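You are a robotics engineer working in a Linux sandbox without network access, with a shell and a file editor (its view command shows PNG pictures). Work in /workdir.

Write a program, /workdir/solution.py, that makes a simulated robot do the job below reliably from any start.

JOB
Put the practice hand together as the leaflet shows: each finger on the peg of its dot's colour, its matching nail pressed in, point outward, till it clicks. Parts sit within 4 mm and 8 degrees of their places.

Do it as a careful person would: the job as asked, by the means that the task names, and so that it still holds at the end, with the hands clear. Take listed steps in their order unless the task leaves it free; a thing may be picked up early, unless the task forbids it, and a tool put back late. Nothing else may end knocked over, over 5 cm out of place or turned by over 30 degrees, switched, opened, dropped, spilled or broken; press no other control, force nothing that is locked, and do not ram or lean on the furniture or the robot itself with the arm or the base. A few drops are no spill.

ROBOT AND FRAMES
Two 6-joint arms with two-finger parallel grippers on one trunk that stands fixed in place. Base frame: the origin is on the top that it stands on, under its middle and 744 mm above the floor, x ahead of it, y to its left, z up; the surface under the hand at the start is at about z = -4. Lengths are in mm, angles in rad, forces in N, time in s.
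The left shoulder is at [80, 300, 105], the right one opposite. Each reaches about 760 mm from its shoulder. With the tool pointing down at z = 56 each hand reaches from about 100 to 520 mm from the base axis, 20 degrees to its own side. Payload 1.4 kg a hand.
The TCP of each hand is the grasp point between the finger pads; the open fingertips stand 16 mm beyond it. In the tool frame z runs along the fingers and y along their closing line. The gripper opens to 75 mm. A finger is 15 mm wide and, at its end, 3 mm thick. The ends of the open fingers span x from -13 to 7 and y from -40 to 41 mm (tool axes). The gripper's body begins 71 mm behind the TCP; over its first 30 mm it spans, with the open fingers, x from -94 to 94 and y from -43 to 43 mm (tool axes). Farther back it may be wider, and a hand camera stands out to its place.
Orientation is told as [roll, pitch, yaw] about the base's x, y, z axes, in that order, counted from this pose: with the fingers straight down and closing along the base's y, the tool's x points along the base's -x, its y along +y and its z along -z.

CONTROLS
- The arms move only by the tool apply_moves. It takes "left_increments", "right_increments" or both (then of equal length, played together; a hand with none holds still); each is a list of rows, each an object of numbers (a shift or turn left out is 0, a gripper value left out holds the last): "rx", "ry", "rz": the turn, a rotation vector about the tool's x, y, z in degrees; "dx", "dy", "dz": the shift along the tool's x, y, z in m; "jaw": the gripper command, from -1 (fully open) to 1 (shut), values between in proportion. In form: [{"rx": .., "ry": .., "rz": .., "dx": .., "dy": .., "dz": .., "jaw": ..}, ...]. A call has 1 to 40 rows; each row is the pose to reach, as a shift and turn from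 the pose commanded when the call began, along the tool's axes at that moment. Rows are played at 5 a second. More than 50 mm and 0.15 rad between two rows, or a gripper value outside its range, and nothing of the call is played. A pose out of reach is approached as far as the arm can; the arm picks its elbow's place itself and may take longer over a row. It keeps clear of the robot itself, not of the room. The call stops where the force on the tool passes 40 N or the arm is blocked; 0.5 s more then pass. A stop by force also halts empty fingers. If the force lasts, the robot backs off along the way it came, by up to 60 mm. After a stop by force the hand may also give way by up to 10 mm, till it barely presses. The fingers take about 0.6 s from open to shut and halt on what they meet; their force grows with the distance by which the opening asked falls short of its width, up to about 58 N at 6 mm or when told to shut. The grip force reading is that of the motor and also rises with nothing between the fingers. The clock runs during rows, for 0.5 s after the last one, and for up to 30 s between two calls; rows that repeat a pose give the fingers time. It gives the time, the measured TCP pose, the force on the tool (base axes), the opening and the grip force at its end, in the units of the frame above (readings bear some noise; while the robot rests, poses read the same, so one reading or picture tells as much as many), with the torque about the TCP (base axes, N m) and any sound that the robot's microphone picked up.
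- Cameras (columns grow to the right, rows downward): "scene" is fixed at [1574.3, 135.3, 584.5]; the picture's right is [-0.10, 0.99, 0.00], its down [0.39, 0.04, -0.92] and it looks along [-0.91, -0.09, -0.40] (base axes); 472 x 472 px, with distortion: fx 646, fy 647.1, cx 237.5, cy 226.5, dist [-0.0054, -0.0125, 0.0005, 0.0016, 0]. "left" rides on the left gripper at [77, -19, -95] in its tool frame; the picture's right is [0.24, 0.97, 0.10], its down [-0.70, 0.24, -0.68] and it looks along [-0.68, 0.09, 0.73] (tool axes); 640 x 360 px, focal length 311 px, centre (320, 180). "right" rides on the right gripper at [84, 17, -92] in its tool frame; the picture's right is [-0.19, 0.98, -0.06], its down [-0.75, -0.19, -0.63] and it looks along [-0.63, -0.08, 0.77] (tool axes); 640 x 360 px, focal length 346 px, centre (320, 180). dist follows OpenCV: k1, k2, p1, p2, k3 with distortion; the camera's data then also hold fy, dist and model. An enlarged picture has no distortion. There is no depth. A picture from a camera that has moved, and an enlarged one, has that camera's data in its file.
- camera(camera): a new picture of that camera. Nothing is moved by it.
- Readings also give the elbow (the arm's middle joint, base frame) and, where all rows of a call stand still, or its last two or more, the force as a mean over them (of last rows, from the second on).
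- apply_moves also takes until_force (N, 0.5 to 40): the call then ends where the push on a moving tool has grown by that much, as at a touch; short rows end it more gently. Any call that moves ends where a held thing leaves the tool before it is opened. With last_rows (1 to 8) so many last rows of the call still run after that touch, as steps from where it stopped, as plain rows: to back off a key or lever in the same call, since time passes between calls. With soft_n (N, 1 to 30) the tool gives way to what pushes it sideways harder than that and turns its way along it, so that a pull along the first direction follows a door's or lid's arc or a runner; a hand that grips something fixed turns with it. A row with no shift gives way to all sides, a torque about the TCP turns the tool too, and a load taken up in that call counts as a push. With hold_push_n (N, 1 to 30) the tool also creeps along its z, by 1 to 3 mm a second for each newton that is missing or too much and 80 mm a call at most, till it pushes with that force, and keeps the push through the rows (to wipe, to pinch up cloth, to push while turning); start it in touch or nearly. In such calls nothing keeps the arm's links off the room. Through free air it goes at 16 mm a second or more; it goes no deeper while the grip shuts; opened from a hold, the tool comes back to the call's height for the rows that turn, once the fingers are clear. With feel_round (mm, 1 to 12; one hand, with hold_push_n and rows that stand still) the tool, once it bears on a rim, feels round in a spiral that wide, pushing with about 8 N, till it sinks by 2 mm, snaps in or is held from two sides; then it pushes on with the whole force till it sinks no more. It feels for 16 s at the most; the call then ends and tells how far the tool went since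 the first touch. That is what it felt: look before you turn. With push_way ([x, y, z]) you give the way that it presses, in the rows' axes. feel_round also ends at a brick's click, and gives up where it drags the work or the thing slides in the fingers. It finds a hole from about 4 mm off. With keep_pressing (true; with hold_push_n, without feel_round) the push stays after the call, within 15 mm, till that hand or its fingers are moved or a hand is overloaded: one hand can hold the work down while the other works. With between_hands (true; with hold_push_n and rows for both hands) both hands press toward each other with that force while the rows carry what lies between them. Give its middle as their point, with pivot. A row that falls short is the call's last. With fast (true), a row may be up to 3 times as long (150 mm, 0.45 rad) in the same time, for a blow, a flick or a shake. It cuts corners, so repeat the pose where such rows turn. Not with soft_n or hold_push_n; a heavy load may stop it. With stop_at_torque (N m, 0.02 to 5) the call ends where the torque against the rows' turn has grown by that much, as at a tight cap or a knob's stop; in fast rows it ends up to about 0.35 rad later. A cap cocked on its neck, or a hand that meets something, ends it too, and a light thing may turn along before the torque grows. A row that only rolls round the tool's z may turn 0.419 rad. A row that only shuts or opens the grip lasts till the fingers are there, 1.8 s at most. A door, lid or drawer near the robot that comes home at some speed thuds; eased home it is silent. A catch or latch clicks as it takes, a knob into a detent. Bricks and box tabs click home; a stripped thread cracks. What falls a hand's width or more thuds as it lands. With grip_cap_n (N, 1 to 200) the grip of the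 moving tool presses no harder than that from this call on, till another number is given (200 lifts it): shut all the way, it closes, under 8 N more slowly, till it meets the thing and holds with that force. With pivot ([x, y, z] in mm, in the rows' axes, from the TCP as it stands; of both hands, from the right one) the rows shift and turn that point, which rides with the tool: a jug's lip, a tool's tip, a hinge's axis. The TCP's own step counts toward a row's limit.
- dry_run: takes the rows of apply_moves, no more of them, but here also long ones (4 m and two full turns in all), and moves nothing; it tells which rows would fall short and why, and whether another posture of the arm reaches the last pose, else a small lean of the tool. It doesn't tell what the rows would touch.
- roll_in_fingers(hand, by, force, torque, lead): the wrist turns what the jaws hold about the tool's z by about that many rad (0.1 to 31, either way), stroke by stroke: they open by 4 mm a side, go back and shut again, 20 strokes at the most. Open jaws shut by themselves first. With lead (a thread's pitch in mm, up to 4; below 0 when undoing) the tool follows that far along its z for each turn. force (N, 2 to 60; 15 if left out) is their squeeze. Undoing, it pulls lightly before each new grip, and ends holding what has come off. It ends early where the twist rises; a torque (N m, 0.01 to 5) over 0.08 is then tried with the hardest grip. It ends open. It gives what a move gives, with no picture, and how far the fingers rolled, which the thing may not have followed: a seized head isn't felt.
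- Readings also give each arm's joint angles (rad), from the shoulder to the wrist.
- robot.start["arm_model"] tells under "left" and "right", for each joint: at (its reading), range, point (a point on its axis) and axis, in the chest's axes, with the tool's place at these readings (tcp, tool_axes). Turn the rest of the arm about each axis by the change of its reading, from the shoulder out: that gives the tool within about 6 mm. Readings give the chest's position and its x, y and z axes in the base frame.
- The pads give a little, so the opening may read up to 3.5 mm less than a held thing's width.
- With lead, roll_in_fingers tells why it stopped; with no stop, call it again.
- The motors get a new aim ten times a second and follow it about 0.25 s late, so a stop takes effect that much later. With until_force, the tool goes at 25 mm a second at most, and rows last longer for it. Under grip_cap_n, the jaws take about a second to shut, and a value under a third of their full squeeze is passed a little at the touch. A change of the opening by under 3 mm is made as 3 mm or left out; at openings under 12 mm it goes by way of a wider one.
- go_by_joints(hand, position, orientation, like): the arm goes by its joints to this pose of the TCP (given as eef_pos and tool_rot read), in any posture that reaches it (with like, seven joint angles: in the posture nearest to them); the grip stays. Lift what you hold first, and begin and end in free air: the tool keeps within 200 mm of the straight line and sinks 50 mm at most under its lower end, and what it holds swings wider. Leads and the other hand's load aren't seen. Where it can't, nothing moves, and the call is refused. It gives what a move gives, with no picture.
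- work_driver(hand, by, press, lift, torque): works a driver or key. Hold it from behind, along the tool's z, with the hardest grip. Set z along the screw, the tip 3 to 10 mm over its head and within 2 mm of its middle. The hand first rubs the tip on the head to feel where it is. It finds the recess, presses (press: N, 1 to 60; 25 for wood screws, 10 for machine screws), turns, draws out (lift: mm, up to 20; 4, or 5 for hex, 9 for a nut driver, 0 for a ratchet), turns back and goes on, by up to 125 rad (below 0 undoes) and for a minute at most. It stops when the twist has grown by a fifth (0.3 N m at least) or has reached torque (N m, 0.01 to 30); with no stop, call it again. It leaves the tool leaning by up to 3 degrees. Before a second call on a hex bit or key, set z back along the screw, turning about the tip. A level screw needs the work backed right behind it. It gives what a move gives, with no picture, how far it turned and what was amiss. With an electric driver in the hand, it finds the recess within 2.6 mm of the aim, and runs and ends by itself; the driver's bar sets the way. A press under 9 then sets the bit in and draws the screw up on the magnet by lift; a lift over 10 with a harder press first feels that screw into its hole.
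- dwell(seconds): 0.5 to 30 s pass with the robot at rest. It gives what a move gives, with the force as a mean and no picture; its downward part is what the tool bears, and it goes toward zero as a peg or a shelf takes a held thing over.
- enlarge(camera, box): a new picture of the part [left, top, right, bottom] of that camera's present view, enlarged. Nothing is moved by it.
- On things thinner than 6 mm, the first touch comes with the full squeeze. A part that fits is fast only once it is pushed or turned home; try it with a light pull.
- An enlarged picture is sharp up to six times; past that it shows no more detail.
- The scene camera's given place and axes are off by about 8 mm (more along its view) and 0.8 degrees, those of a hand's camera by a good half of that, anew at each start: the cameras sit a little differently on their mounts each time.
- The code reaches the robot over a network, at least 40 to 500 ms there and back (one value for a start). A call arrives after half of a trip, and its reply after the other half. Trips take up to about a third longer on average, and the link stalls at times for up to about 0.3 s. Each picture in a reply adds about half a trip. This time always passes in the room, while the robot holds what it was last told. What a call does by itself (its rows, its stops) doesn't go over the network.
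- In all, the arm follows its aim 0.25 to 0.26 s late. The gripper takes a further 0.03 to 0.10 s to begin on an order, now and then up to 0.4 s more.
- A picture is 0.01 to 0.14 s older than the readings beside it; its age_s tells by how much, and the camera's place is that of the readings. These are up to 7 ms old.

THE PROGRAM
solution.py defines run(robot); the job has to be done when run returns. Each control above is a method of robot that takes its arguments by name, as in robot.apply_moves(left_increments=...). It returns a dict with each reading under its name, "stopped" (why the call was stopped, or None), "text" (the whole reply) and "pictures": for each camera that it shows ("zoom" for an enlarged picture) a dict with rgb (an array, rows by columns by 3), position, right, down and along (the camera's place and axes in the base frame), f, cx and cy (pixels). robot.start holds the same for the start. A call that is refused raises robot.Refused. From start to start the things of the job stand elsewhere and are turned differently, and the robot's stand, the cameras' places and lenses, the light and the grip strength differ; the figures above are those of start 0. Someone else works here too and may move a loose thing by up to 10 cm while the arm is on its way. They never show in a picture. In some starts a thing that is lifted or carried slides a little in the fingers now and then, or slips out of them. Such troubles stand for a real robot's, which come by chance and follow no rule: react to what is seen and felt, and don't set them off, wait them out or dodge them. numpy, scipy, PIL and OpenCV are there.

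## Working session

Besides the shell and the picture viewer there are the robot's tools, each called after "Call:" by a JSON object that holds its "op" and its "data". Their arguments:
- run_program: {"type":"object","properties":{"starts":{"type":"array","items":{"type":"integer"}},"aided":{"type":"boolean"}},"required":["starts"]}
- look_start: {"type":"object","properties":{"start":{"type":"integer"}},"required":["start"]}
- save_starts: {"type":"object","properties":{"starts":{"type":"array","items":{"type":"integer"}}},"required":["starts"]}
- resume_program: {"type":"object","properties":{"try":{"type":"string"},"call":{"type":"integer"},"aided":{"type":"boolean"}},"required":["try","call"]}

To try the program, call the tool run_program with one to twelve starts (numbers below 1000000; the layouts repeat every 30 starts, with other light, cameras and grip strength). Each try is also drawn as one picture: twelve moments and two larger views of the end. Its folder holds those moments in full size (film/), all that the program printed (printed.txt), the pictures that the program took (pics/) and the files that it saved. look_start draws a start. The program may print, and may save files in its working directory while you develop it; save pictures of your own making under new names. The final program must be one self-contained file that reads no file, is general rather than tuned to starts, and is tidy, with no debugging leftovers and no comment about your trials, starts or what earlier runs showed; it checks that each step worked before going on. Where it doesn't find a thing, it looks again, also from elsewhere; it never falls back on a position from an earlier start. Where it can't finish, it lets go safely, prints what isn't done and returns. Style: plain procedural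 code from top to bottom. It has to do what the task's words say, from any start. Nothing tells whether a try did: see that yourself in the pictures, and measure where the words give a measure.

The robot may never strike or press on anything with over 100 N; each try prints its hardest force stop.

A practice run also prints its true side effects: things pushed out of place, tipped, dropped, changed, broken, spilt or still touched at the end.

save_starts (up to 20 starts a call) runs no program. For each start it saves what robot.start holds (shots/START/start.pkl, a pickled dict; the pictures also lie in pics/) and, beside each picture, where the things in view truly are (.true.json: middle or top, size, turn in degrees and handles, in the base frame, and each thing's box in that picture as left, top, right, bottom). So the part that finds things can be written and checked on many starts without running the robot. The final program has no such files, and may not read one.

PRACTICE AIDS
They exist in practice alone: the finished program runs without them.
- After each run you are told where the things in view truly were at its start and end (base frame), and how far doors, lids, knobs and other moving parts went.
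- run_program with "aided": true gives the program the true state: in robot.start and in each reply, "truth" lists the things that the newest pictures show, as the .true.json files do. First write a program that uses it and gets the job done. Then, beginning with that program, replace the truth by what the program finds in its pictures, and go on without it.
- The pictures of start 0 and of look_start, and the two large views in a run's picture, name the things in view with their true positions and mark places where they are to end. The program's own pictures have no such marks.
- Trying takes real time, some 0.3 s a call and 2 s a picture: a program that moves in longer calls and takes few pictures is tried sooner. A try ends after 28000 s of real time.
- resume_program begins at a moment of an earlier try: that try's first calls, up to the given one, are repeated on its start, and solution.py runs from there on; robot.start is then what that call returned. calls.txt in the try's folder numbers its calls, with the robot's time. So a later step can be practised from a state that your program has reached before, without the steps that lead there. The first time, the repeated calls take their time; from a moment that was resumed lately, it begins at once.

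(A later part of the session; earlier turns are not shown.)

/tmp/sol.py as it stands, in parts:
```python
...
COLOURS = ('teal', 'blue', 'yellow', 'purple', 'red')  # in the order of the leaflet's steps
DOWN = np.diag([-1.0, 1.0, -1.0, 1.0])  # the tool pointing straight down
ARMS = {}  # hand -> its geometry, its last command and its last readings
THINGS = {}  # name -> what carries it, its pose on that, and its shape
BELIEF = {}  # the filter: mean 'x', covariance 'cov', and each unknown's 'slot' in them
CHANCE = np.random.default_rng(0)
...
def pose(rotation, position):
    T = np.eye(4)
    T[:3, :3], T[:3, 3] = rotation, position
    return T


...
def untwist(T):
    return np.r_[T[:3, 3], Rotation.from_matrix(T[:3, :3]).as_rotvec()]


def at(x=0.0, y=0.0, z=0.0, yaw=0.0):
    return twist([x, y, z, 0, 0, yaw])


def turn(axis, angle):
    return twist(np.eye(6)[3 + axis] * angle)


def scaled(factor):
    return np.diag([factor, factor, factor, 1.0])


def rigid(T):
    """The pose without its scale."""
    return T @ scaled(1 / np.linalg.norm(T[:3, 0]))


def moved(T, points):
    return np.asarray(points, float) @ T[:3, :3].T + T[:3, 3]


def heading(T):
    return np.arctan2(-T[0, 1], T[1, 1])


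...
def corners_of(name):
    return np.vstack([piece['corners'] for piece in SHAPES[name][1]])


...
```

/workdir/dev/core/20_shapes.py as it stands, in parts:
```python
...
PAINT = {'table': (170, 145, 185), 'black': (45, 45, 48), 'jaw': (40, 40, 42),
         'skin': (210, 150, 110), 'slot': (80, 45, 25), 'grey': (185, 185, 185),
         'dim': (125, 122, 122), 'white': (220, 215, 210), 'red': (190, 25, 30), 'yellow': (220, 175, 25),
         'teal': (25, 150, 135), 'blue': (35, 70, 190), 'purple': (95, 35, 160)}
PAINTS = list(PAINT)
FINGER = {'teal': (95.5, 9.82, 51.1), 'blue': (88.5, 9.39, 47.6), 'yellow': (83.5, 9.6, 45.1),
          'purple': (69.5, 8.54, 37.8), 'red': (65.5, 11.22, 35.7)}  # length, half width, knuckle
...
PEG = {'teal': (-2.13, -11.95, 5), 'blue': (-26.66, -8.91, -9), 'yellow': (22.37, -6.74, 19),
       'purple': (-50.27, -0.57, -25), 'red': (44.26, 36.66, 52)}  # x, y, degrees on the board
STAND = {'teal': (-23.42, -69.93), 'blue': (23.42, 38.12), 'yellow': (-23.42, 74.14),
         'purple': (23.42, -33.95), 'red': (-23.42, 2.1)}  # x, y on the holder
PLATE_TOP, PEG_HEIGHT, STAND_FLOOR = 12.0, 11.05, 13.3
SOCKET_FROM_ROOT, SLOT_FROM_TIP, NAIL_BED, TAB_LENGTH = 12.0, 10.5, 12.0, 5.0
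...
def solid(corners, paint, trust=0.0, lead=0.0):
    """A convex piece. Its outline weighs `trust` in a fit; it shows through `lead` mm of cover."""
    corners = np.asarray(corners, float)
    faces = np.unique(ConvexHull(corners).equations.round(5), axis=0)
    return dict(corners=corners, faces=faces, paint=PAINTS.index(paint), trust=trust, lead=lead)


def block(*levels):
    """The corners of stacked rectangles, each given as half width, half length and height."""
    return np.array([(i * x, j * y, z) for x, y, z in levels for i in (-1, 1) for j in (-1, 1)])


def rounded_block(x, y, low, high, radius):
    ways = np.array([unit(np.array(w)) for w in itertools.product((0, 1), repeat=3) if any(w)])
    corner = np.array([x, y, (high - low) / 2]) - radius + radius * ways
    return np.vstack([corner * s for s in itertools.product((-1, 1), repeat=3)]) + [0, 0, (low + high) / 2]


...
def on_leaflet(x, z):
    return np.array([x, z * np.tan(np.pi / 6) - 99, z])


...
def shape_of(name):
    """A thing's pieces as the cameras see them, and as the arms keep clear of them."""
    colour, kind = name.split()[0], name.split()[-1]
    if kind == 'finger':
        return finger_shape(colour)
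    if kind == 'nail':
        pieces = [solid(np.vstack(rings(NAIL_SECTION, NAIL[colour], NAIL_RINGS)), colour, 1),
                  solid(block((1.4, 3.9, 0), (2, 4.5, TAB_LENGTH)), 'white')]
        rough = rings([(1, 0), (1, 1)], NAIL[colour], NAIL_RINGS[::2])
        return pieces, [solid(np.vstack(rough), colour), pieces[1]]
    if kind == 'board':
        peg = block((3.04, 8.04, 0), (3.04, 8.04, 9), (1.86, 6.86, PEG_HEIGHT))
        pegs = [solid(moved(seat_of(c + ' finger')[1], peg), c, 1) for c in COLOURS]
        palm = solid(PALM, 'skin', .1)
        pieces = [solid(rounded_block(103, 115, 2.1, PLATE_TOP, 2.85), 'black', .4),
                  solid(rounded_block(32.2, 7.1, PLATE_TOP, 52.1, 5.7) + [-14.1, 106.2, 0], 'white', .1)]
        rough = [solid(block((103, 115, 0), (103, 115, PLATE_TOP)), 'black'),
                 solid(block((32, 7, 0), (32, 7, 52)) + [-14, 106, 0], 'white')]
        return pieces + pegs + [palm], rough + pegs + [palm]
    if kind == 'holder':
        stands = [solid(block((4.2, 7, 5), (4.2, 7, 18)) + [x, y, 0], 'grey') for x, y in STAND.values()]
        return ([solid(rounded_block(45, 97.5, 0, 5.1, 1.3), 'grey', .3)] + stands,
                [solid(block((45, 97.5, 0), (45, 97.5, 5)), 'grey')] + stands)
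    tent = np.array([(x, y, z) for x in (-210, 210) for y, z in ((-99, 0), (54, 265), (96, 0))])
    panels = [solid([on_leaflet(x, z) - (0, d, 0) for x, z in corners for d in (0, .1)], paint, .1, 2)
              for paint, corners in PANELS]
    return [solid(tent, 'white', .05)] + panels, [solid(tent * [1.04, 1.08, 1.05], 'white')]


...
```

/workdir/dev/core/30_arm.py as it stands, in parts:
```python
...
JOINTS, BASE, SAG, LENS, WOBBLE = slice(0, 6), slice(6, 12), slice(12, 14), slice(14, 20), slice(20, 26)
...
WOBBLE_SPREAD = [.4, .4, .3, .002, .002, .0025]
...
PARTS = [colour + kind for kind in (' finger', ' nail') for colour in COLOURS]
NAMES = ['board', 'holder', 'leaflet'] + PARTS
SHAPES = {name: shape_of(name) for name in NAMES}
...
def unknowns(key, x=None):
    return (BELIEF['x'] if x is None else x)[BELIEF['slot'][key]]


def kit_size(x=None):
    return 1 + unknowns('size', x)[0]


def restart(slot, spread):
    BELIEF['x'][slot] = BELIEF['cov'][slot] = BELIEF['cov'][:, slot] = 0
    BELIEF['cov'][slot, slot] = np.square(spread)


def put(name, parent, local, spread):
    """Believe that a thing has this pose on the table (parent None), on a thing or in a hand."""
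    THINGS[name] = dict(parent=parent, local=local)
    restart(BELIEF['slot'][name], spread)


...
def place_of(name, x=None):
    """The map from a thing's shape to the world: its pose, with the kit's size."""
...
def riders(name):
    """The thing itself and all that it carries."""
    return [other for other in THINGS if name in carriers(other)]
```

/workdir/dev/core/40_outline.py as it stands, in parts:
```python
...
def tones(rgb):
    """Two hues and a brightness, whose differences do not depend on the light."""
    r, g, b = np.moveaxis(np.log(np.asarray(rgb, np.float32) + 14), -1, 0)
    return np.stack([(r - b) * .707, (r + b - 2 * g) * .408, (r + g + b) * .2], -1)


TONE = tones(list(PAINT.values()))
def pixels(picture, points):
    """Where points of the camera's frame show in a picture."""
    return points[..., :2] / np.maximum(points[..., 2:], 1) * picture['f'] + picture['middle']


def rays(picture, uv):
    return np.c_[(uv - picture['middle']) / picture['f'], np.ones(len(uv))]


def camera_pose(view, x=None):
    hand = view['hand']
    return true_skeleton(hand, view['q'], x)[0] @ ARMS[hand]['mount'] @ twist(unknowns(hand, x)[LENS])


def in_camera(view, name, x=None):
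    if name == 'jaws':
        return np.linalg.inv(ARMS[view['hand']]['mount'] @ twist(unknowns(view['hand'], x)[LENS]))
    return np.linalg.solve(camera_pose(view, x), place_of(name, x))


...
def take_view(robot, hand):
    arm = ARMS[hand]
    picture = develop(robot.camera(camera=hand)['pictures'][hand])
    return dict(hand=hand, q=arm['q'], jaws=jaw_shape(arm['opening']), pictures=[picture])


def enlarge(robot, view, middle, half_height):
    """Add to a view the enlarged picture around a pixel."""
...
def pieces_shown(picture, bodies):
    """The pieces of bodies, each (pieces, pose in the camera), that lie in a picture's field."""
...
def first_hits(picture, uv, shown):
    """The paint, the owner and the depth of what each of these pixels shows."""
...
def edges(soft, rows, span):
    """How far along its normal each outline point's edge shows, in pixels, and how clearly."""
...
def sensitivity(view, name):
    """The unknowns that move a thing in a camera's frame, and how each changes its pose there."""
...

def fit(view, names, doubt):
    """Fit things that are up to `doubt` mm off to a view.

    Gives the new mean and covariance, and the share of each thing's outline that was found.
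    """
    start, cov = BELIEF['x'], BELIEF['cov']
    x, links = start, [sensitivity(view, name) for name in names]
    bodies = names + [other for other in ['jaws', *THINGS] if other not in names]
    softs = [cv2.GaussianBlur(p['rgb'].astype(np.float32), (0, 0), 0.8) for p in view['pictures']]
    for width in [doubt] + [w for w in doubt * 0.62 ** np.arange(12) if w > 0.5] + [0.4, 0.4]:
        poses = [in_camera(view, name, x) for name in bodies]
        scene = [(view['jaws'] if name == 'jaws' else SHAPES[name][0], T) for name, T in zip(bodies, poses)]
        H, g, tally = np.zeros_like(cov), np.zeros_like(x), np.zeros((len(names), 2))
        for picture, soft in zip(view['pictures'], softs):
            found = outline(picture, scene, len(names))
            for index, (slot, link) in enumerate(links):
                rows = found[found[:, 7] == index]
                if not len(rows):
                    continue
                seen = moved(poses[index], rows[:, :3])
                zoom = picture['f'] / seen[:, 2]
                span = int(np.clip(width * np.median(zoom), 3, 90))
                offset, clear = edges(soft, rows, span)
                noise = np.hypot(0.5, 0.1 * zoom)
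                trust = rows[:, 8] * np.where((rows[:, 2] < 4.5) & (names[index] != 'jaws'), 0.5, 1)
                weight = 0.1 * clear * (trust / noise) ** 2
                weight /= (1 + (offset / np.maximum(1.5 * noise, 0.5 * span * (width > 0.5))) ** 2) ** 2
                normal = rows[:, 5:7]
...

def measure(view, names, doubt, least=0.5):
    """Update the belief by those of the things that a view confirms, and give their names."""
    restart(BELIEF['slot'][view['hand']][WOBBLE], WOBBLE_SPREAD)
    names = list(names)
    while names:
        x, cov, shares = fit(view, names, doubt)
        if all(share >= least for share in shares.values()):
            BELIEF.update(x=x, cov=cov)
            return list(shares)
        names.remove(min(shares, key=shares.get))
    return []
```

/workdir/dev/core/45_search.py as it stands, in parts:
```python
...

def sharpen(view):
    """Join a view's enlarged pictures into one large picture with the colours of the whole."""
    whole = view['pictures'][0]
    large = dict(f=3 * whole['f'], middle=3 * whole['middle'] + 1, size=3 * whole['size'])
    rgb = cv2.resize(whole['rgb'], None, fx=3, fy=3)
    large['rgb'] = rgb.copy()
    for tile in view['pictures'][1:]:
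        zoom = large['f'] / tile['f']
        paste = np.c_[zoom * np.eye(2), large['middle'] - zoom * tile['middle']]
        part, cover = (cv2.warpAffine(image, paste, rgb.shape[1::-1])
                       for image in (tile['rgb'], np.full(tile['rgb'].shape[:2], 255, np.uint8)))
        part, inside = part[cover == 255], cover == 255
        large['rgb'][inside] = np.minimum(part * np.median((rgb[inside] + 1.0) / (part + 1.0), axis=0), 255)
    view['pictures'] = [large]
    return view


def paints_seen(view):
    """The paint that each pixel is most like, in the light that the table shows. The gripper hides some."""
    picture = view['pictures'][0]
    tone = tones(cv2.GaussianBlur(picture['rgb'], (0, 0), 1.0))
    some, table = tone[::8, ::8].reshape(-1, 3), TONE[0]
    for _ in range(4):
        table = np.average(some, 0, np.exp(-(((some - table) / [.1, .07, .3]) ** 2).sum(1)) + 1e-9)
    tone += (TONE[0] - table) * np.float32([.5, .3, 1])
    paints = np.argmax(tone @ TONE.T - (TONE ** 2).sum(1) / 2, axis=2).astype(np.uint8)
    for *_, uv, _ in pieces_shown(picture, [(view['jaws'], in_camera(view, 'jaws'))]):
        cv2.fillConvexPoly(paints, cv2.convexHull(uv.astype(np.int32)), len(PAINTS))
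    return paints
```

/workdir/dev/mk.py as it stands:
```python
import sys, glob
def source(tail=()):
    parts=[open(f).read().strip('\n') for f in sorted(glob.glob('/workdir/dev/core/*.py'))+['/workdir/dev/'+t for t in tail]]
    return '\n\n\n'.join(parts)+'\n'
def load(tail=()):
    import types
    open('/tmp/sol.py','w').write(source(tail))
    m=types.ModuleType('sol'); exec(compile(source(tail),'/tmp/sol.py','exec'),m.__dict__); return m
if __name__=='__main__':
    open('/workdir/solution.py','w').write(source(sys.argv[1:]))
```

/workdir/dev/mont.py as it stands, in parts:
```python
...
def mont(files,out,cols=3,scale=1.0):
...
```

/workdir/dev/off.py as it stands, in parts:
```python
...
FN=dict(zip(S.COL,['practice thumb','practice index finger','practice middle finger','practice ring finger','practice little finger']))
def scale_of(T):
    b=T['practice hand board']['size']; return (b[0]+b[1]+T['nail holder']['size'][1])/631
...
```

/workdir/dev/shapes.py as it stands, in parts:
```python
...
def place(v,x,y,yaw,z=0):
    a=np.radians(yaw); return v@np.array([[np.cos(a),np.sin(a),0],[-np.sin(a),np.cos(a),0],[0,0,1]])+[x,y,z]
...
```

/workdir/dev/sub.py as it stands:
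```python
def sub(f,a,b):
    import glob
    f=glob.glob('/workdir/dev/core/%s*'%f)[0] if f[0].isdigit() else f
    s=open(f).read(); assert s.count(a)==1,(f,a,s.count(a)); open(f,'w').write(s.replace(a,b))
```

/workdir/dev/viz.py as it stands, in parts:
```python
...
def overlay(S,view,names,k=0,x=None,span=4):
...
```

View /workdir/pics/m.png

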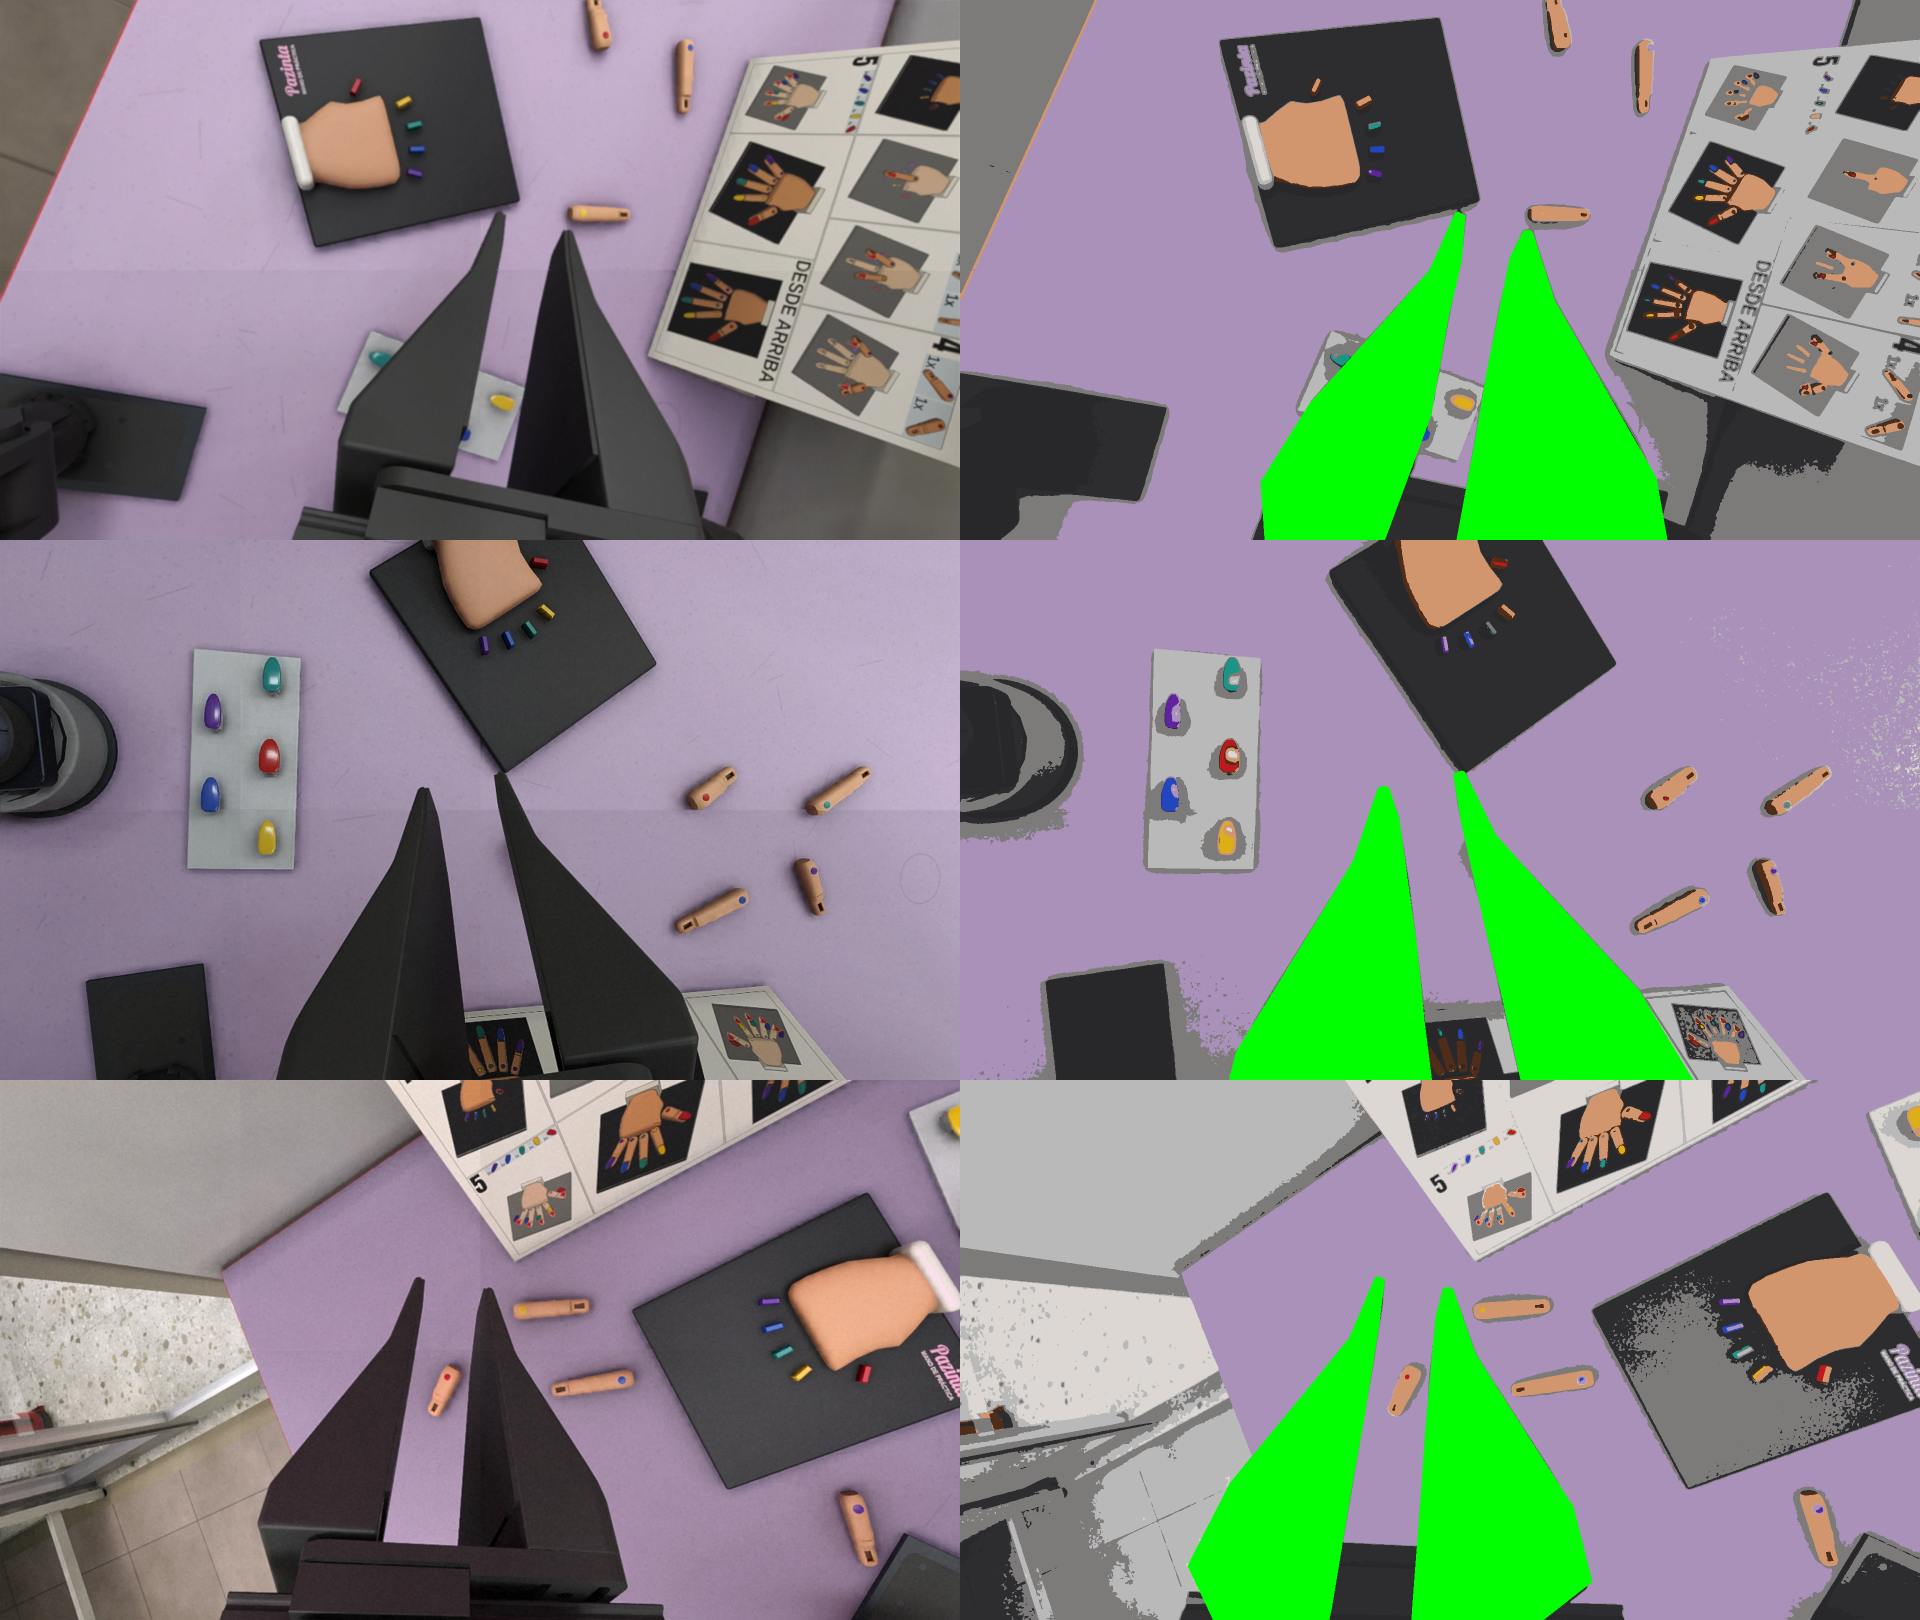

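```bash
cd /workdir && cat > /tmp/e.py <<'EOF'
import sys; sys.path.insert(0,'/workdir/dev')
from sub import sub
s=open('/workdir/dev/core/20_shapes.py').read()
sub('20',s[s.index("STAND = {"):s.index("PLATE_TOP, PEG")],'')
sub('20',s[s.index("        stands = ["):s.index("    tent = np")],'''        plate = solid(rounded_block(45, 97.5, 0, 5.1, 1.3), 'grey', .3)
        return [plate], [solid(block((45, 97.5, 0), (45, 97.5, 5), (28, 81, 18)), 'grey')]
''')
s=open('/workdir/dev/core/40_outline.py').read()
sub('40','''def fit(view, names, doubt):
    """Fit things that are up to `doubt` mm off to a view.
''','''def scene_of(view, names, x=None):
    return [(view['jaws'] if name == 'jaws' else SHAPES[name][0], in_camera(view, name, x)) for name in names]


def doubt_of(view, name):
    """How far, in mm, a thing may show from where it is expected in a view."""
    slot, link = sensitivity(view, name)
    corners = corners_of(name)
    J = np.einsum('ijs,nj->nis', link.reshape(3, 4, -1)[:2], np.c_[corners, np.ones(len(corners))])
    return 1 + 2.5 * np.sqrt(((J @ BELIEF['cov'][np.ix_(slot, slot)]) * J).sum((1, 2)).mean())


def fit(view, names, doubt, guess=None):
    """Fit things to a view, from the belief or a guess that has them up to `doubt` mm off.
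''')
sub('40',"    x, links = start, [sens","    x, links = start if guess is None else guess, [sens")
sub('40','''        poses = [in_camera(view, name, x) for name in bodies]
        scene = [(view['jaws'] if name == 'jaws' else SHAPES[name][0], T) for name, T in zip(bodies, poses)]
''','''        scene = scene_of(view, bodies, x)
''')
sub('40',"moved(poses[index], rows","moved(scene[index][1], rows")
sub('40','''def measure(view, names, doubt, least=0.5):''','''def measure(view, names, doubt=None, least=0.5):''')
sub('40','''    restart(BELIEF['slot'][view['hand']][WOBBLE], WOBBLE_SPREAD)
''','')
sub('40','''    arm = ARMS[hand]
    picture = develop''','''    arm = ARMS[hand]
    restart(BELIEF['slot'][hand][WOBBLE], WOBBLE_SPREAD)
    picture = develop''')
sub('40',"shares = fit(view, names, doubt)","shares = fit(view, names, doubt or min(max(doubt_of(view, name) for name in names), 25))")
s=open('/workdir/dev/core/45_search.py').read()
sub('45',s[s.index("def paints_seen"):],'''def kinds_seen(view):
    """The kind of paint that each pixel shows, in the light that the table tells. The jaws hide some."""
    picture = view['pictures'][0]
    tone = tones(cv2.GaussianBlur(picture['rgb'], (0, 0), 1.0))
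    some, table = tone[::8, ::8].reshape(-1, 3), TONE[0]
    for _ in range(4):
        table = np.average(some, 0, np.exp(-(((some - table) / [.1, .07, .3]) ** 2).sum(1)) + 1e-9)
    glossy = tones(np.array([PAINT[colour] for colour in COLOURS]) * 0.85 + 55)
    known = np.vstack([TONE, glossy]) + np.float32((table - TONE[0]) * [.5, .3, 1])
    known[0] = table
    kinds = np.r_[KIND, VIVID][np.argmax(tone @ known.T - (known ** 2).sum(1) / 2, axis=2)].astype(np.uint8)
    for *_, uv, _ in pieces_shown(picture, scene_of(view, ['jaws'])):
        cv2.fillConvexPoly(kinds, cv2.convexHull(uv.astype(np.int32)), HIDDEN)
    return kinds


def overview(robot, hand):
    """A view that is sharp all over, for finding things."""
    view = take_view(robot, hand)
    size = view['pictures'][0]['size']
    for tile in itertools.product((1, 3, 5), repeat=2):
        enlarge(robot, view, size * tile / 6, size[1] / 6)
    view['kinds'] = kinds_seen(sharpen(view))
    return view


def pattern(name, lie, ground):
    """Points on and around a thing that lies like this, seen from above, and their kinds of paint."""
    lens, above = dict(f=2000, middle=np.full(2, 500), size=np.full(2, 1000)), DOWN @ at(z=-2000)
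    bodies = [(SHAPES[name][0], above @ lie)]
    bodies += [(SHAPES[other][0], above @ lie @ np.linalg.solve(place_of(name), place_of(other)))
               for other in riders(name) if other != name]
    corners = pixels(lens, moved(above @ lie, corners_of(name)))
    step = max(np.ptp(corners, axis=0).max() / 90, 1)
    grid = np.stack(np.meshgrid(*map(np.arange, corners.min(0) - 12 * step, corners.max(0) + 12 * step, [step] * 2)), -1)
    paint, owner, depth = first_hits(lens, grid.reshape(-1, 2), pieces_shown(lens, bodies))
    points = moved(np.linalg.inv(above), rays(lens, grid.reshape(-1, 2)) * np.minimum(depth, 2000)[:, None])
    away = cv2.distanceTransform((owner < 0).astype(np.uint8).reshape(grid.shape[:2]), cv2.DIST_L2, 3).ravel()
    kinds = np.where(owner < 0, ground, KIND[paint])
    groups = np.where(np.isin(kinds, VIVID), VIVID[0], kinds)
    usable = (owner >= 0) | ((away > 5 / step) & (away < 5 / step + 5) & (name != 'leaflet'))
    picks = [CHANCE.choice(np.flatnonzero(usable & (groups == group)), 80) for group in np.unique(groups[usable])]
    return points[picks, :], kinds[np.array(picks)]


def likeness(view, points, kinds, spots):
    """How well a pattern fits a view at each of some spots: x, y, z, yaw and size."""
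    flat = (points[..., 0] + 1j * points[..., 1]).ravel() * np.exp(1j * spots[:, 3:4])
    world = np.stack([flat.real, flat.imag, points[..., 2].ravel() + 0 * flat.real], -1) * spots[:, None, 4:]
    uv = pixels(view['pictures'][0], moved(np.linalg.inv(camera_pose(view)), world + spots[:, None, :3]))
    seen = cv2.remap(view['kinds'], uv.astype(np.float32), None, cv2.INTER_NEAREST, borderValue=HIDDEN)
    seen = seen.reshape(-1, *kinds.shape)
    shares = (seen == kinds).mean(2) / np.maximum((seen != HIDDEN).mean(2), 0.6)
    return shares.prod(1) ** (1 / len(kinds))


def blobs(view, name, kind, areas):
    """The patches of a kind of paint that may be this thing: their pixel and what lies under them."""
    picture, camera = view['pictures'][0], camera_pose(view)
    mask = cv2.morphologyEx((view['kinds'] == kind).astype(np.uint8), cv2.MORPH_OPEN, np.ones((3, 3)))
    _, _, stats, middles = cv2.connectedComponentsWithStats(mask)
    fall = np.maximum(-rays(picture, middles) @ camera[2, :3], 0.01)
    area = stats[:, cv2.CC_STAT_AREA] * (camera[2, 3] / picture['f']) ** 2 / fall ** 3
    middles = middles[(area > areas[0]) & (area < areas[1])]
    others = [other for other in THINGS if name in PARTS and other not in riders(name)]
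    paints, owners, _ = first_hits(picture, middles, pieces_shown(picture, scene_of(view, others)))
    under = [(middle, (others + [None])[owner], KIND[paint]) for middle, paint, owner in zip(middles, paints, owners)]
    return [patch for patch in under if patch[1] in FLOORS and patch[2] != kind]


def likely_places(view, name):
    """Where a view may show a thing, the likeliest first: what it lies on, and its pose."""
    colour, sort = name.split()[0], name.split()[-1]
    camera, places = camera_pose(view), []
    marks = MARKS.get(name) or [corners_of(name).mean(0)]
    size = 1 + unknowns('size')[int(name == 'leaflet')]
    spread = np.array([4, 4, 0, 0.08, 0.01]) * ([1] * 5 if name in PARTS else [3, 3, 0, 1, 3])
    kind = PAINTS.index({'nail': colour, 'holder': 'grey'}.get(sort, 'skin'))
    patterns = {}
    for middle, parent, ground in blobs(view, name, kind, AREAS[sort]):
        way = camera[:3, :3] @ rays(view['pictures'][0], middle[None])[0]
        for number, lie in enumerate(lies(name, parent)):
            if (parent, number) not in patterns:
                patterns[parent, number] = pattern(name, lie, ground)
            spots = []
            for mark, yaw in itertools.product(moved(lie, marks) * size, np.arange(36) * np.pi / 18):
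                mark = moved(at(z=FLOORS[parent] * size, yaw=yaw), mark)
                x, y, _ = camera[:3, 3] + way * (mark[2] - camera[2, 3]) / way[2] - mark
                spots.append([x, y, FLOORS[parent] * size, yaw, size])
            for shrink in (1, 1, 0.6, 0.4, 0.25, 0):
                scores = likeness(view, *patterns[parent, number], np.array(spots))
                best = spots[np.argmax(scores)]
                spots = np.vstack([best, CHANCE.normal(best, spread * shrink, (120, 5))])
                if scores.max() < 0.25:
                    break
            if scores.max() > 0.6:
                places.append((-scores.max(), parent, at(*best[:4]) @ scaled(size) @ lie))
    return [place for place in sorted(places, key=lambda place: place[0])[:4]]


def lies(name, parent):
    """The poses in which a thing may rest on a level top."""
    if name.endswith('nail'):
        return [at(z=STAND_FLOOR - FLOORS[parent])] if parent == 'holder' else [turn(0, 0.26)]
    return [np.eye(4)]


def find(view, name):
    """Look for a thing all over a view, and believe the place that its outline fits best."""
    before, things, outcomes = dict(BELIEF), dict(THINGS), []
    for score, parent, T in likely_places(view, name):
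        BELIEF.update(x=before['x'].copy(), cov=before['cov'].copy())
        local, guess = np.linalg.solve(place_of(parent), T) if parent else rigid(T), BELIEF['x'].copy()
        corners = corners_of(name)
        if (name in THINGS and THINGS[name]['parent'] == parent
                and abs(moved(T - place_of(name), corners)).max() < doubt_of(view, name) + 5):
            guess[BELIEF['slot'][name]] = untwist(np.linalg.solve(THINGS[name]['local'], local))
        else:
            guess = put(name, parent, local, [60, 60, .2, .002, .002, .3])
        x, cov, shares = fit(view, [name], 5 if name in PARTS else 20, guess)
        outcomes.append((shares.get(name, 0), x, cov, THINGS[name], score))
        THINGS.clear()
        THINGS.update(things)
    BELIEF.update(before)
    share, x, cov, thing, score = max(outcomes, key=lambda outcome: outcome[0], default=[0] * 5)
    view['why'] = (-score, share)
    if share > 0.5:
        THINGS[name] = thing
        BELIEF.update(x=x, cov=cov)
    return share > 0.5
''')
sub('45','''def sharpen''','''ALIKE = {'jaw': 'black', 'dim': 'black', 'white': 'grey', 'slot': 'skin'}
KIND = np.array([PAINTS.index(ALIKE.get(paint, paint)) for paint in PAINTS])
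VIVID, HIDDEN = [PAINTS.index(colour) for colour in COLOURS], len(PAINTS)
FLOORS = {None: 0.0, 'board': PLATE_TOP, 'holder': 5.1}  # what a part may lie on, and its height
# A thing is looked for at patches of one paint: their middles on the thing, and their areas in mm2.
MARKS = {'board': [(-14, 57, 35)], 'holder': [(0, 0, 5)], 'leaflet': [on_leaflet(126, 70), on_leaflet(-20, 70)]}
AREAS = {'board': (3000, 20000), 'holder': (5000, 30000), 'leaflet': (400, 8000),
         'finger': (500, 6000), 'nail': (60, 1200)}


def sharpen''')
EOF
python3 /tmp/e.py
cat > dev/t.py <<'EOF'
import mk,pickle,time,numpy as np,sys,cv2
S=mk.load(); globals().update({k:v for k,v in S.__dict__.items() if k[0]!='_'})
from mont import mont
import off,viz
ims=[]
TN={'board':'practice hand board','holder':'nail holder','leaflet':'leaflet',**{c+' finger':off.FN[c] for c in COLOURS},**{c+' nail':c+' false nail' for c in COLOURS}}
for st in (0,28,12,9):
    B,L=pickle.load(open(f'runs/012_start{st}/log.pkl','rb')); a,b=pickle.loads(B); ARMS.update(a); BELIEF.update(b); THINGS.clear()
    for v in L:
        for p in v['pictures']: p['size']=np.array([640,360])
        t=time.time(); v['kinds']=kinds_seen(sharpen(v)); restart(BELIEF['slot'][v['hand']][WOBBLE],WOBBLE_SPREAD)
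        o=''
        for n in NAMES:
            f=find(v,n); o+='%2d/%2d '%tuple(99*np.array(v['why'])) if v['why'][0] else '  .   '
        print(st,v['hand'][0],o,'%.1fs'%(time.time()-t))
    T=L[-1]['truth']; o=''
    for n in NAMES:
        if n in THINGS and TN[n] in T:
            c=moved(place_of(n),(0,12-FINGER[n.split()[0]][0]/2 if 'finger' in n else -6.6*('nail' in n),0)); t=T[TN[n]]
            o+='(%.0f %.0f %.0f) '%(*(c[:2]-t['centre'][:2]),(np.degrees(heading(place_of(n)))-t['yaw']+180)%360-180)
        else: o+='MISSING '
    print(o,kit_size()/off.scale_of(T))
EOF
python3 dev/t.py
```

```text
Traceback (most recent call last):
  File "/workdir/dev/t.py", line 14, in <module>
    f=find(v,n); o+='%2d/%2d '%tuple(99*np.array(v['why'])) if v['why'][0] else '  .   '
  File "/tmp/sol.py", line 732, in find
    for score, parent, T in likely_places(view, name):
                            ~~~~~~~~~~~~~^^^^^^^^^^^^
  File "/tmp/sol.py", line 697, in likely_places
    size = 1 + unknowns('size')[int(name == 'leaflet')]
               ~~~~~~~~~~~~~~~~^^^^^^^^^^^^^^^^^^^^^^^^
IndexError: index 1 is out of bounds for axis 0 with size 1
```

```bash
cd /workdir && sed -i "s/BELIEF.update(b); THINGS.clear()/begin_belief(); BELIEF['x'][:52]=b['x'][:52]; BELIEF['cov'][:52,:52]=b['cov'][:52,:52]/" dev/t.py && python3 dev/t.py
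```

```text
0 l 89/73   .   80/46   .     .     .     .     .     .     .     .     .     .    1.5s
0 l 92/75 79/72   .     .     .     .     .     .   83/55   .     .   89/51 77/83  0.9s
0 l 89/65   .   64/ 2   .     .     .     .     .     .     .     .     .     .    1.2s
0 l   .     .     .     .     .     .     .   78/77   .   83/95 89/63 65/73 83/79  1.1s
0 r   .   81/90   .     .     .     .     .   89/93 78/42 74/99 72/99 79/56 78/44  1.4s
0 r   .     .   80/39   .     .     .     .   91/93   .     .     .     .     .    1.5s
0 r 72/87   .     .     .     .     .     .   93/96   .     .     .     .     .    0.8s
0 r   .   85/97   .     .     .     .     .     .   84/31 86/92 81/99 79/99 81/99  1.3s
(-6 -2 -0) (-5 -2 -0) MISSING MISSING MISSING MISSING MISSING (-7 -2 -0) (-5 -6 180) (-6 -1 -0) (-5 -2 0) (-5 -2 0) (-6 -2 -1)  0.9948183331637723
28 l 92/69 94/86 72/42   .     .     .   80/98 78/64 89/49   .   80/49 86/99 93/99  1.6s
28 l 93/88   .     .     .     .     .     .     .     .     .     .     .     .    0.9s
28 l 95/78   .     .     .     .     .   80/98 96/93   .     .   85/99   .     .    1.1s
28 l 91/83 90/96   .     .     .     .     .     .   92/99 96/53 95/58 94/99 95/99  1.4s
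28 r 86/81 85/72 77/52   .     .     .   81/94   .   87/63 91/99 96/52 87/99 89/53  2.1s
28 r   .     .   75/37   .     .     .     .   74/91   .     .     .     .     .    1.4s
28 r 94/77 90/56 80/48   .     .     .     .     .   94/44 89/99 87/88 88/99 86/36  2.0s
28 r 90/74 85/68   .     .     .     .     .     .   85/91 92/99 95/99 90/92 94/99  1.3s
(-6 5 1) (-2 4 1) (-4 10 1) MISSING MISSING MISSING (-7 2 1) (-10 10 -0) (-4 3 1) (-2 5 1) (-2 5 2) (-2 3 1) (-3 5 1)  0.9937623342587953
12 l   .     .   63/ 2   .     .     .   87/91   .     .     .     .     .     .    0.9s
12 l   .   74/68   .     .     .   86/92   .     .     .     .     .     .     .    0.7s
12 l   .   63/33 83/30   .     .     .     .     .     .     .     .     .     .    1.3s
12 l   .     .     .     .     .     .     .     .     .     .     .     .     .    0.6s
12 r   .     .   65/21   .     .     .   91/92 84/85   .     .     .     .     .    1.3s
12 r   .   90/72 79/52   .     .     .     .     .   92/46 90/40 91/99 88/36 91/99  1.8s
12 r   .     .   79/44   .     .     .   92/87   .     .     .     .     .     .    1.6s
12 r   .     .     .     .     .     .     .   93/95   .     .     .     .     .    0.9s
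MISSING (-15 4 179) (-16 -4 -1) MISSING MISSING (-3 -11 -1) (-13 1 -1) (-14 1 -0) MISSING MISSING (-16 2 -1) MISSING (-15 3 -1)  0.986868208888665
9 l 90/78   .   75/38   .     .     .     .   91/91   .     .     .     .     .    1.3s
9 l 78/84   .     .     .     .     .     .     .     .     .     .     .     .    0.7s
9 l   .     .   65/ 8   .     .     .     .     .     .     .     .     .     .    1.1s
9 l 94/89 88/56 60/ 0   .     .     .     .     .   86/99 78/66 83/61 81/ 0 80/39  1.4s
9 r 93/75   .   72/38   .     .     .     .   90/94   .     .     .     .     .    1.4s
9 r   .   88/65   .     .     .     .     .     .   79/45 92/99 91/99   .   89/96  1.1s
9 r 86/81   .   78/39   .     .     .     .     .   69/46   .     .     .   88/60  1.5s
9 r 85/84   .     .     .     .     .     .     .     .     .     .     .     .    0.9s
(-10 2 1) (-9 1 180) MISSING MISSING MISSING MISSING MISSING (-11 1 0) (-9 1 -0) (-9 2 0) (-9 2 -1) MISSING (-8 1 -165)  0.9999579945056721
```

```bash
cd /workdir && cat > /tmp/e.py <<'EOF'
import sys; sys.path.insert(0,'/workdir/dev')
from sub import sub
sub('40','''                noise = np.hypot(0.5, 0.1 * zoom)
                trust = rows[:, 8] * np.where((rows[:, 2] < 4.5) & (names[index] != 'jaws'), 0.5, 1)
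                weight = 0.1 * clear * (trust / noise) ** 2
''','''                trust = rows[:, 8] * np.where((rows[:, 2] < 4.5) & (names[index] != 'jaws'), 0.5, 1)
                noise = np.hypot(0.5, 0.1 * zoom / trust)
                span = int(np.clip(np.median(np.maximum(width * zoom, 2.5 * noise)), 3, 90))
                offset, clear = edges(soft, rows, span)
                weight = 0.1 * clear * trust / noise ** 2
''')
sub('40','''                span = int(np.clip(width * np.median(zoom), 3, 90))
                offset, clear = edges(soft, rows, span)
''','')
sub('45',"    return shares.prod(1) ** (1 / len(kinds))","    return (shares + 0.05).prod(1) ** (1 / len(kinds)) - 0.05")
sub('45',"[corners_of(name).mean(0)]","[middle_of(name)]")
sub('45',"if scores.max() < 0.25:","if scores.max() < 0.2:")
sub('45','''                places.append((-scores.max(), parent, at(*best[:4]) @ scaled(size) @ lie))
''','''                pivot = moved(lie, marks[0])
                for flip in (0, np.pi)[:1 + (name in PARTS)]:
                    T = at(*best[:4]) @ scaled(size) @ at(*pivot, flip) @ at(*-pivot) @ lie
                    places.append((-scores.max(), parent, T))
''')
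sub('50','''def held_by''','''def middle_of(name):
    return (corners_of(name).min(0) + corners_of(name).max(0)) / 2


def held_by''')
EOF
python3 /tmp/e.py; cat >> dev/t.py <<'EOF'
    if st==12: mont([viz.overlay(S,v,list(THINGS)) for v in L[4:]],'pics/m.png',2,.4)
EOF
python3 dev/t.py
```

```text
0 l 89/74   .   78/79   .   62/86 86/86   .   81/96   .     .     .     .     .    1.9s
0 l 94/77 68/99   .     .     .     .     .     .   77/86   .     .   89/77 70/19  1.4s
0 l 89/69   .   61/10   .     .     .   63/77   .     .     .     .     .     .    1.3s
0 l   .     .     .     .   64/91 86/90   .   80/83   .   84/95 86/63 61/72 78/60  2.2s
0 r   .   84/99   .   78/92 77/97   .   79/90 92/93 82/95 68/99 66/99 83/99 77/99  2.9s
0 r   .     .   79/86 81/91 85/98   .   81/91 94/94   .     .     .     .     .    2.5s
0 r 77/88   .     .   80/92   .   78/98 82/91 94/96   .     .     .     .     .    2.0s
0 r   .   87/98   .     .     .     .     .     .   85/91 82/92 86/99 84/99 81/99  1.7s
(-5 -2 -0) (-4 -2 180) (-4 -1 -0) (-6 -1 0) (-5 -0 -0) (-5 -1 -0) (-5 -1 1) (-5 -2 -0) (-4 -1 0) (-5 -1 0) (-4 -2 0) (-4 -1 -0) (-5 -2 1)  0.9978507817321058
28 l 93/70 91/98 62/ 8   .   80/97 89/96 80/98 87/97 88/95   .   77/99 84/99 91/99  2.6s
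28 l 93/90   .     .     .   89/95   .   78/97   .     .     .     .     .     .    1.5s
28 l 94/79   .     .     .   86/95 94/91 80/99 89/95   .     .   83/76   .     .    2.1s
28 l 94/83 91/98 61/75   .     .   95/98   .     .   93/95 95/95 97/92 96/99 95/99  2.8s
28 r 88/81 91/98 79/82   .   81/98 93/95 83/97   .   81/91 94/99 96/94 82/99 80/99  3.9s
28 r   .     .   81/77   .   68/88 79/86   .   74/93   .     .     .     .     .    2.8s
28 r 94/79 86/98 82/92   .   80/97 83/97   .     .   90/99 88/99 80/84 86/99 88/99  3.5s
28 r 93/74 87/99   .     .     .     .   77/94   .   85/91 97/99 93/99 90/89 90/99  2.6s
(-6 5 0) (-2 4 1) (-3 9 1) MISSING (-8 7 1) (-7 8 1) (-7 2 1) (-9 9 0) (-4 3 1) (-2 4 1) (-2 5 1) (-3 3 1) (-3 4 1)  0.9945467466073904
12 l   .     .     .     .   69/97 96/95 90/95 87/95   .     .     .     .     .    1.8s
12 l   .   73/64   .     .     .   92/90 82/73   .     .     .     .     .     .    1.6s
12 l   .   69/44 83/53   .     .     .     .     .     .     .     .     .     .    1.4s
12 l   .     .     .   82/85 67/98   .     .   85/98   .     .     .     .     .    1.7s
12 r   .     .   64/14 73/30   .   93/97 94/94 82/91   .     .     .     .     .    2.6s
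12 r   .   93/98 78/49   .     .     .     .     .   86/99 92/99 96/99 86/99 91/99  2.9s
12 r   .     .   80/64 73/99 71/96 93/97 88/91 88/92   .     .     .     .     .    3.2s
12 r   .     .     .     .   81/96 95/96 91/96 91/96   .     .     .     .     .    2.0s
MISSING (-15 1 178) (-14 -9 -2) (-3 -8 -2) (-10 -5 -2) (0 -0 -2) (-3 -2 -2) (-6 -2 -2) (-13 3 -2) (-16 -1 -2) (-14 -3 -2) (-15 2 -2) (-14 0 -2)  0.9912304716946595
9 l 90/78   .   70/76 89/96   .   85/96   .   89/91   .     .     .     .     .    1.8s
9 l 83/85   .     .     .     .   96/93 87/94 83/96   .     .     .     .     .    1.5s
9 l   .     .   77/86   .   85/95 92/93 91/93   .     .     .     .     .     .    2.1s
9 l 94/91 88/60   .   87/92 65/51   .     .     .   86/99 84/99 84/88 77/20 80/99  2.3s
9 r 89/76   .   75/78 87/96   .     .     .   87/95   .     .     .     .     .    2.3s
9 r   .   89/99   .     .     .     .     .     .   85/95 90/99 91/99   .   84/93  1.8s
9 r 95/83   .   80/82   .     .     .     .     .   68/99   .     .     .   87/99  1.8s
9 r 85/84   .     .     .   85/29   .     .     .     .     .     .     .     .    1.2s
(-10 1 0) (-10 1 180) (-11 3 -0) (-10 1 -0) (-14 -2 7) (-11 1 0) (-10 1 -0) (-11 1 0) (-9 1 0) (-10 1 -0) (-10 1 -0) MISSING (-10 1 0)  0.997844227814213
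```

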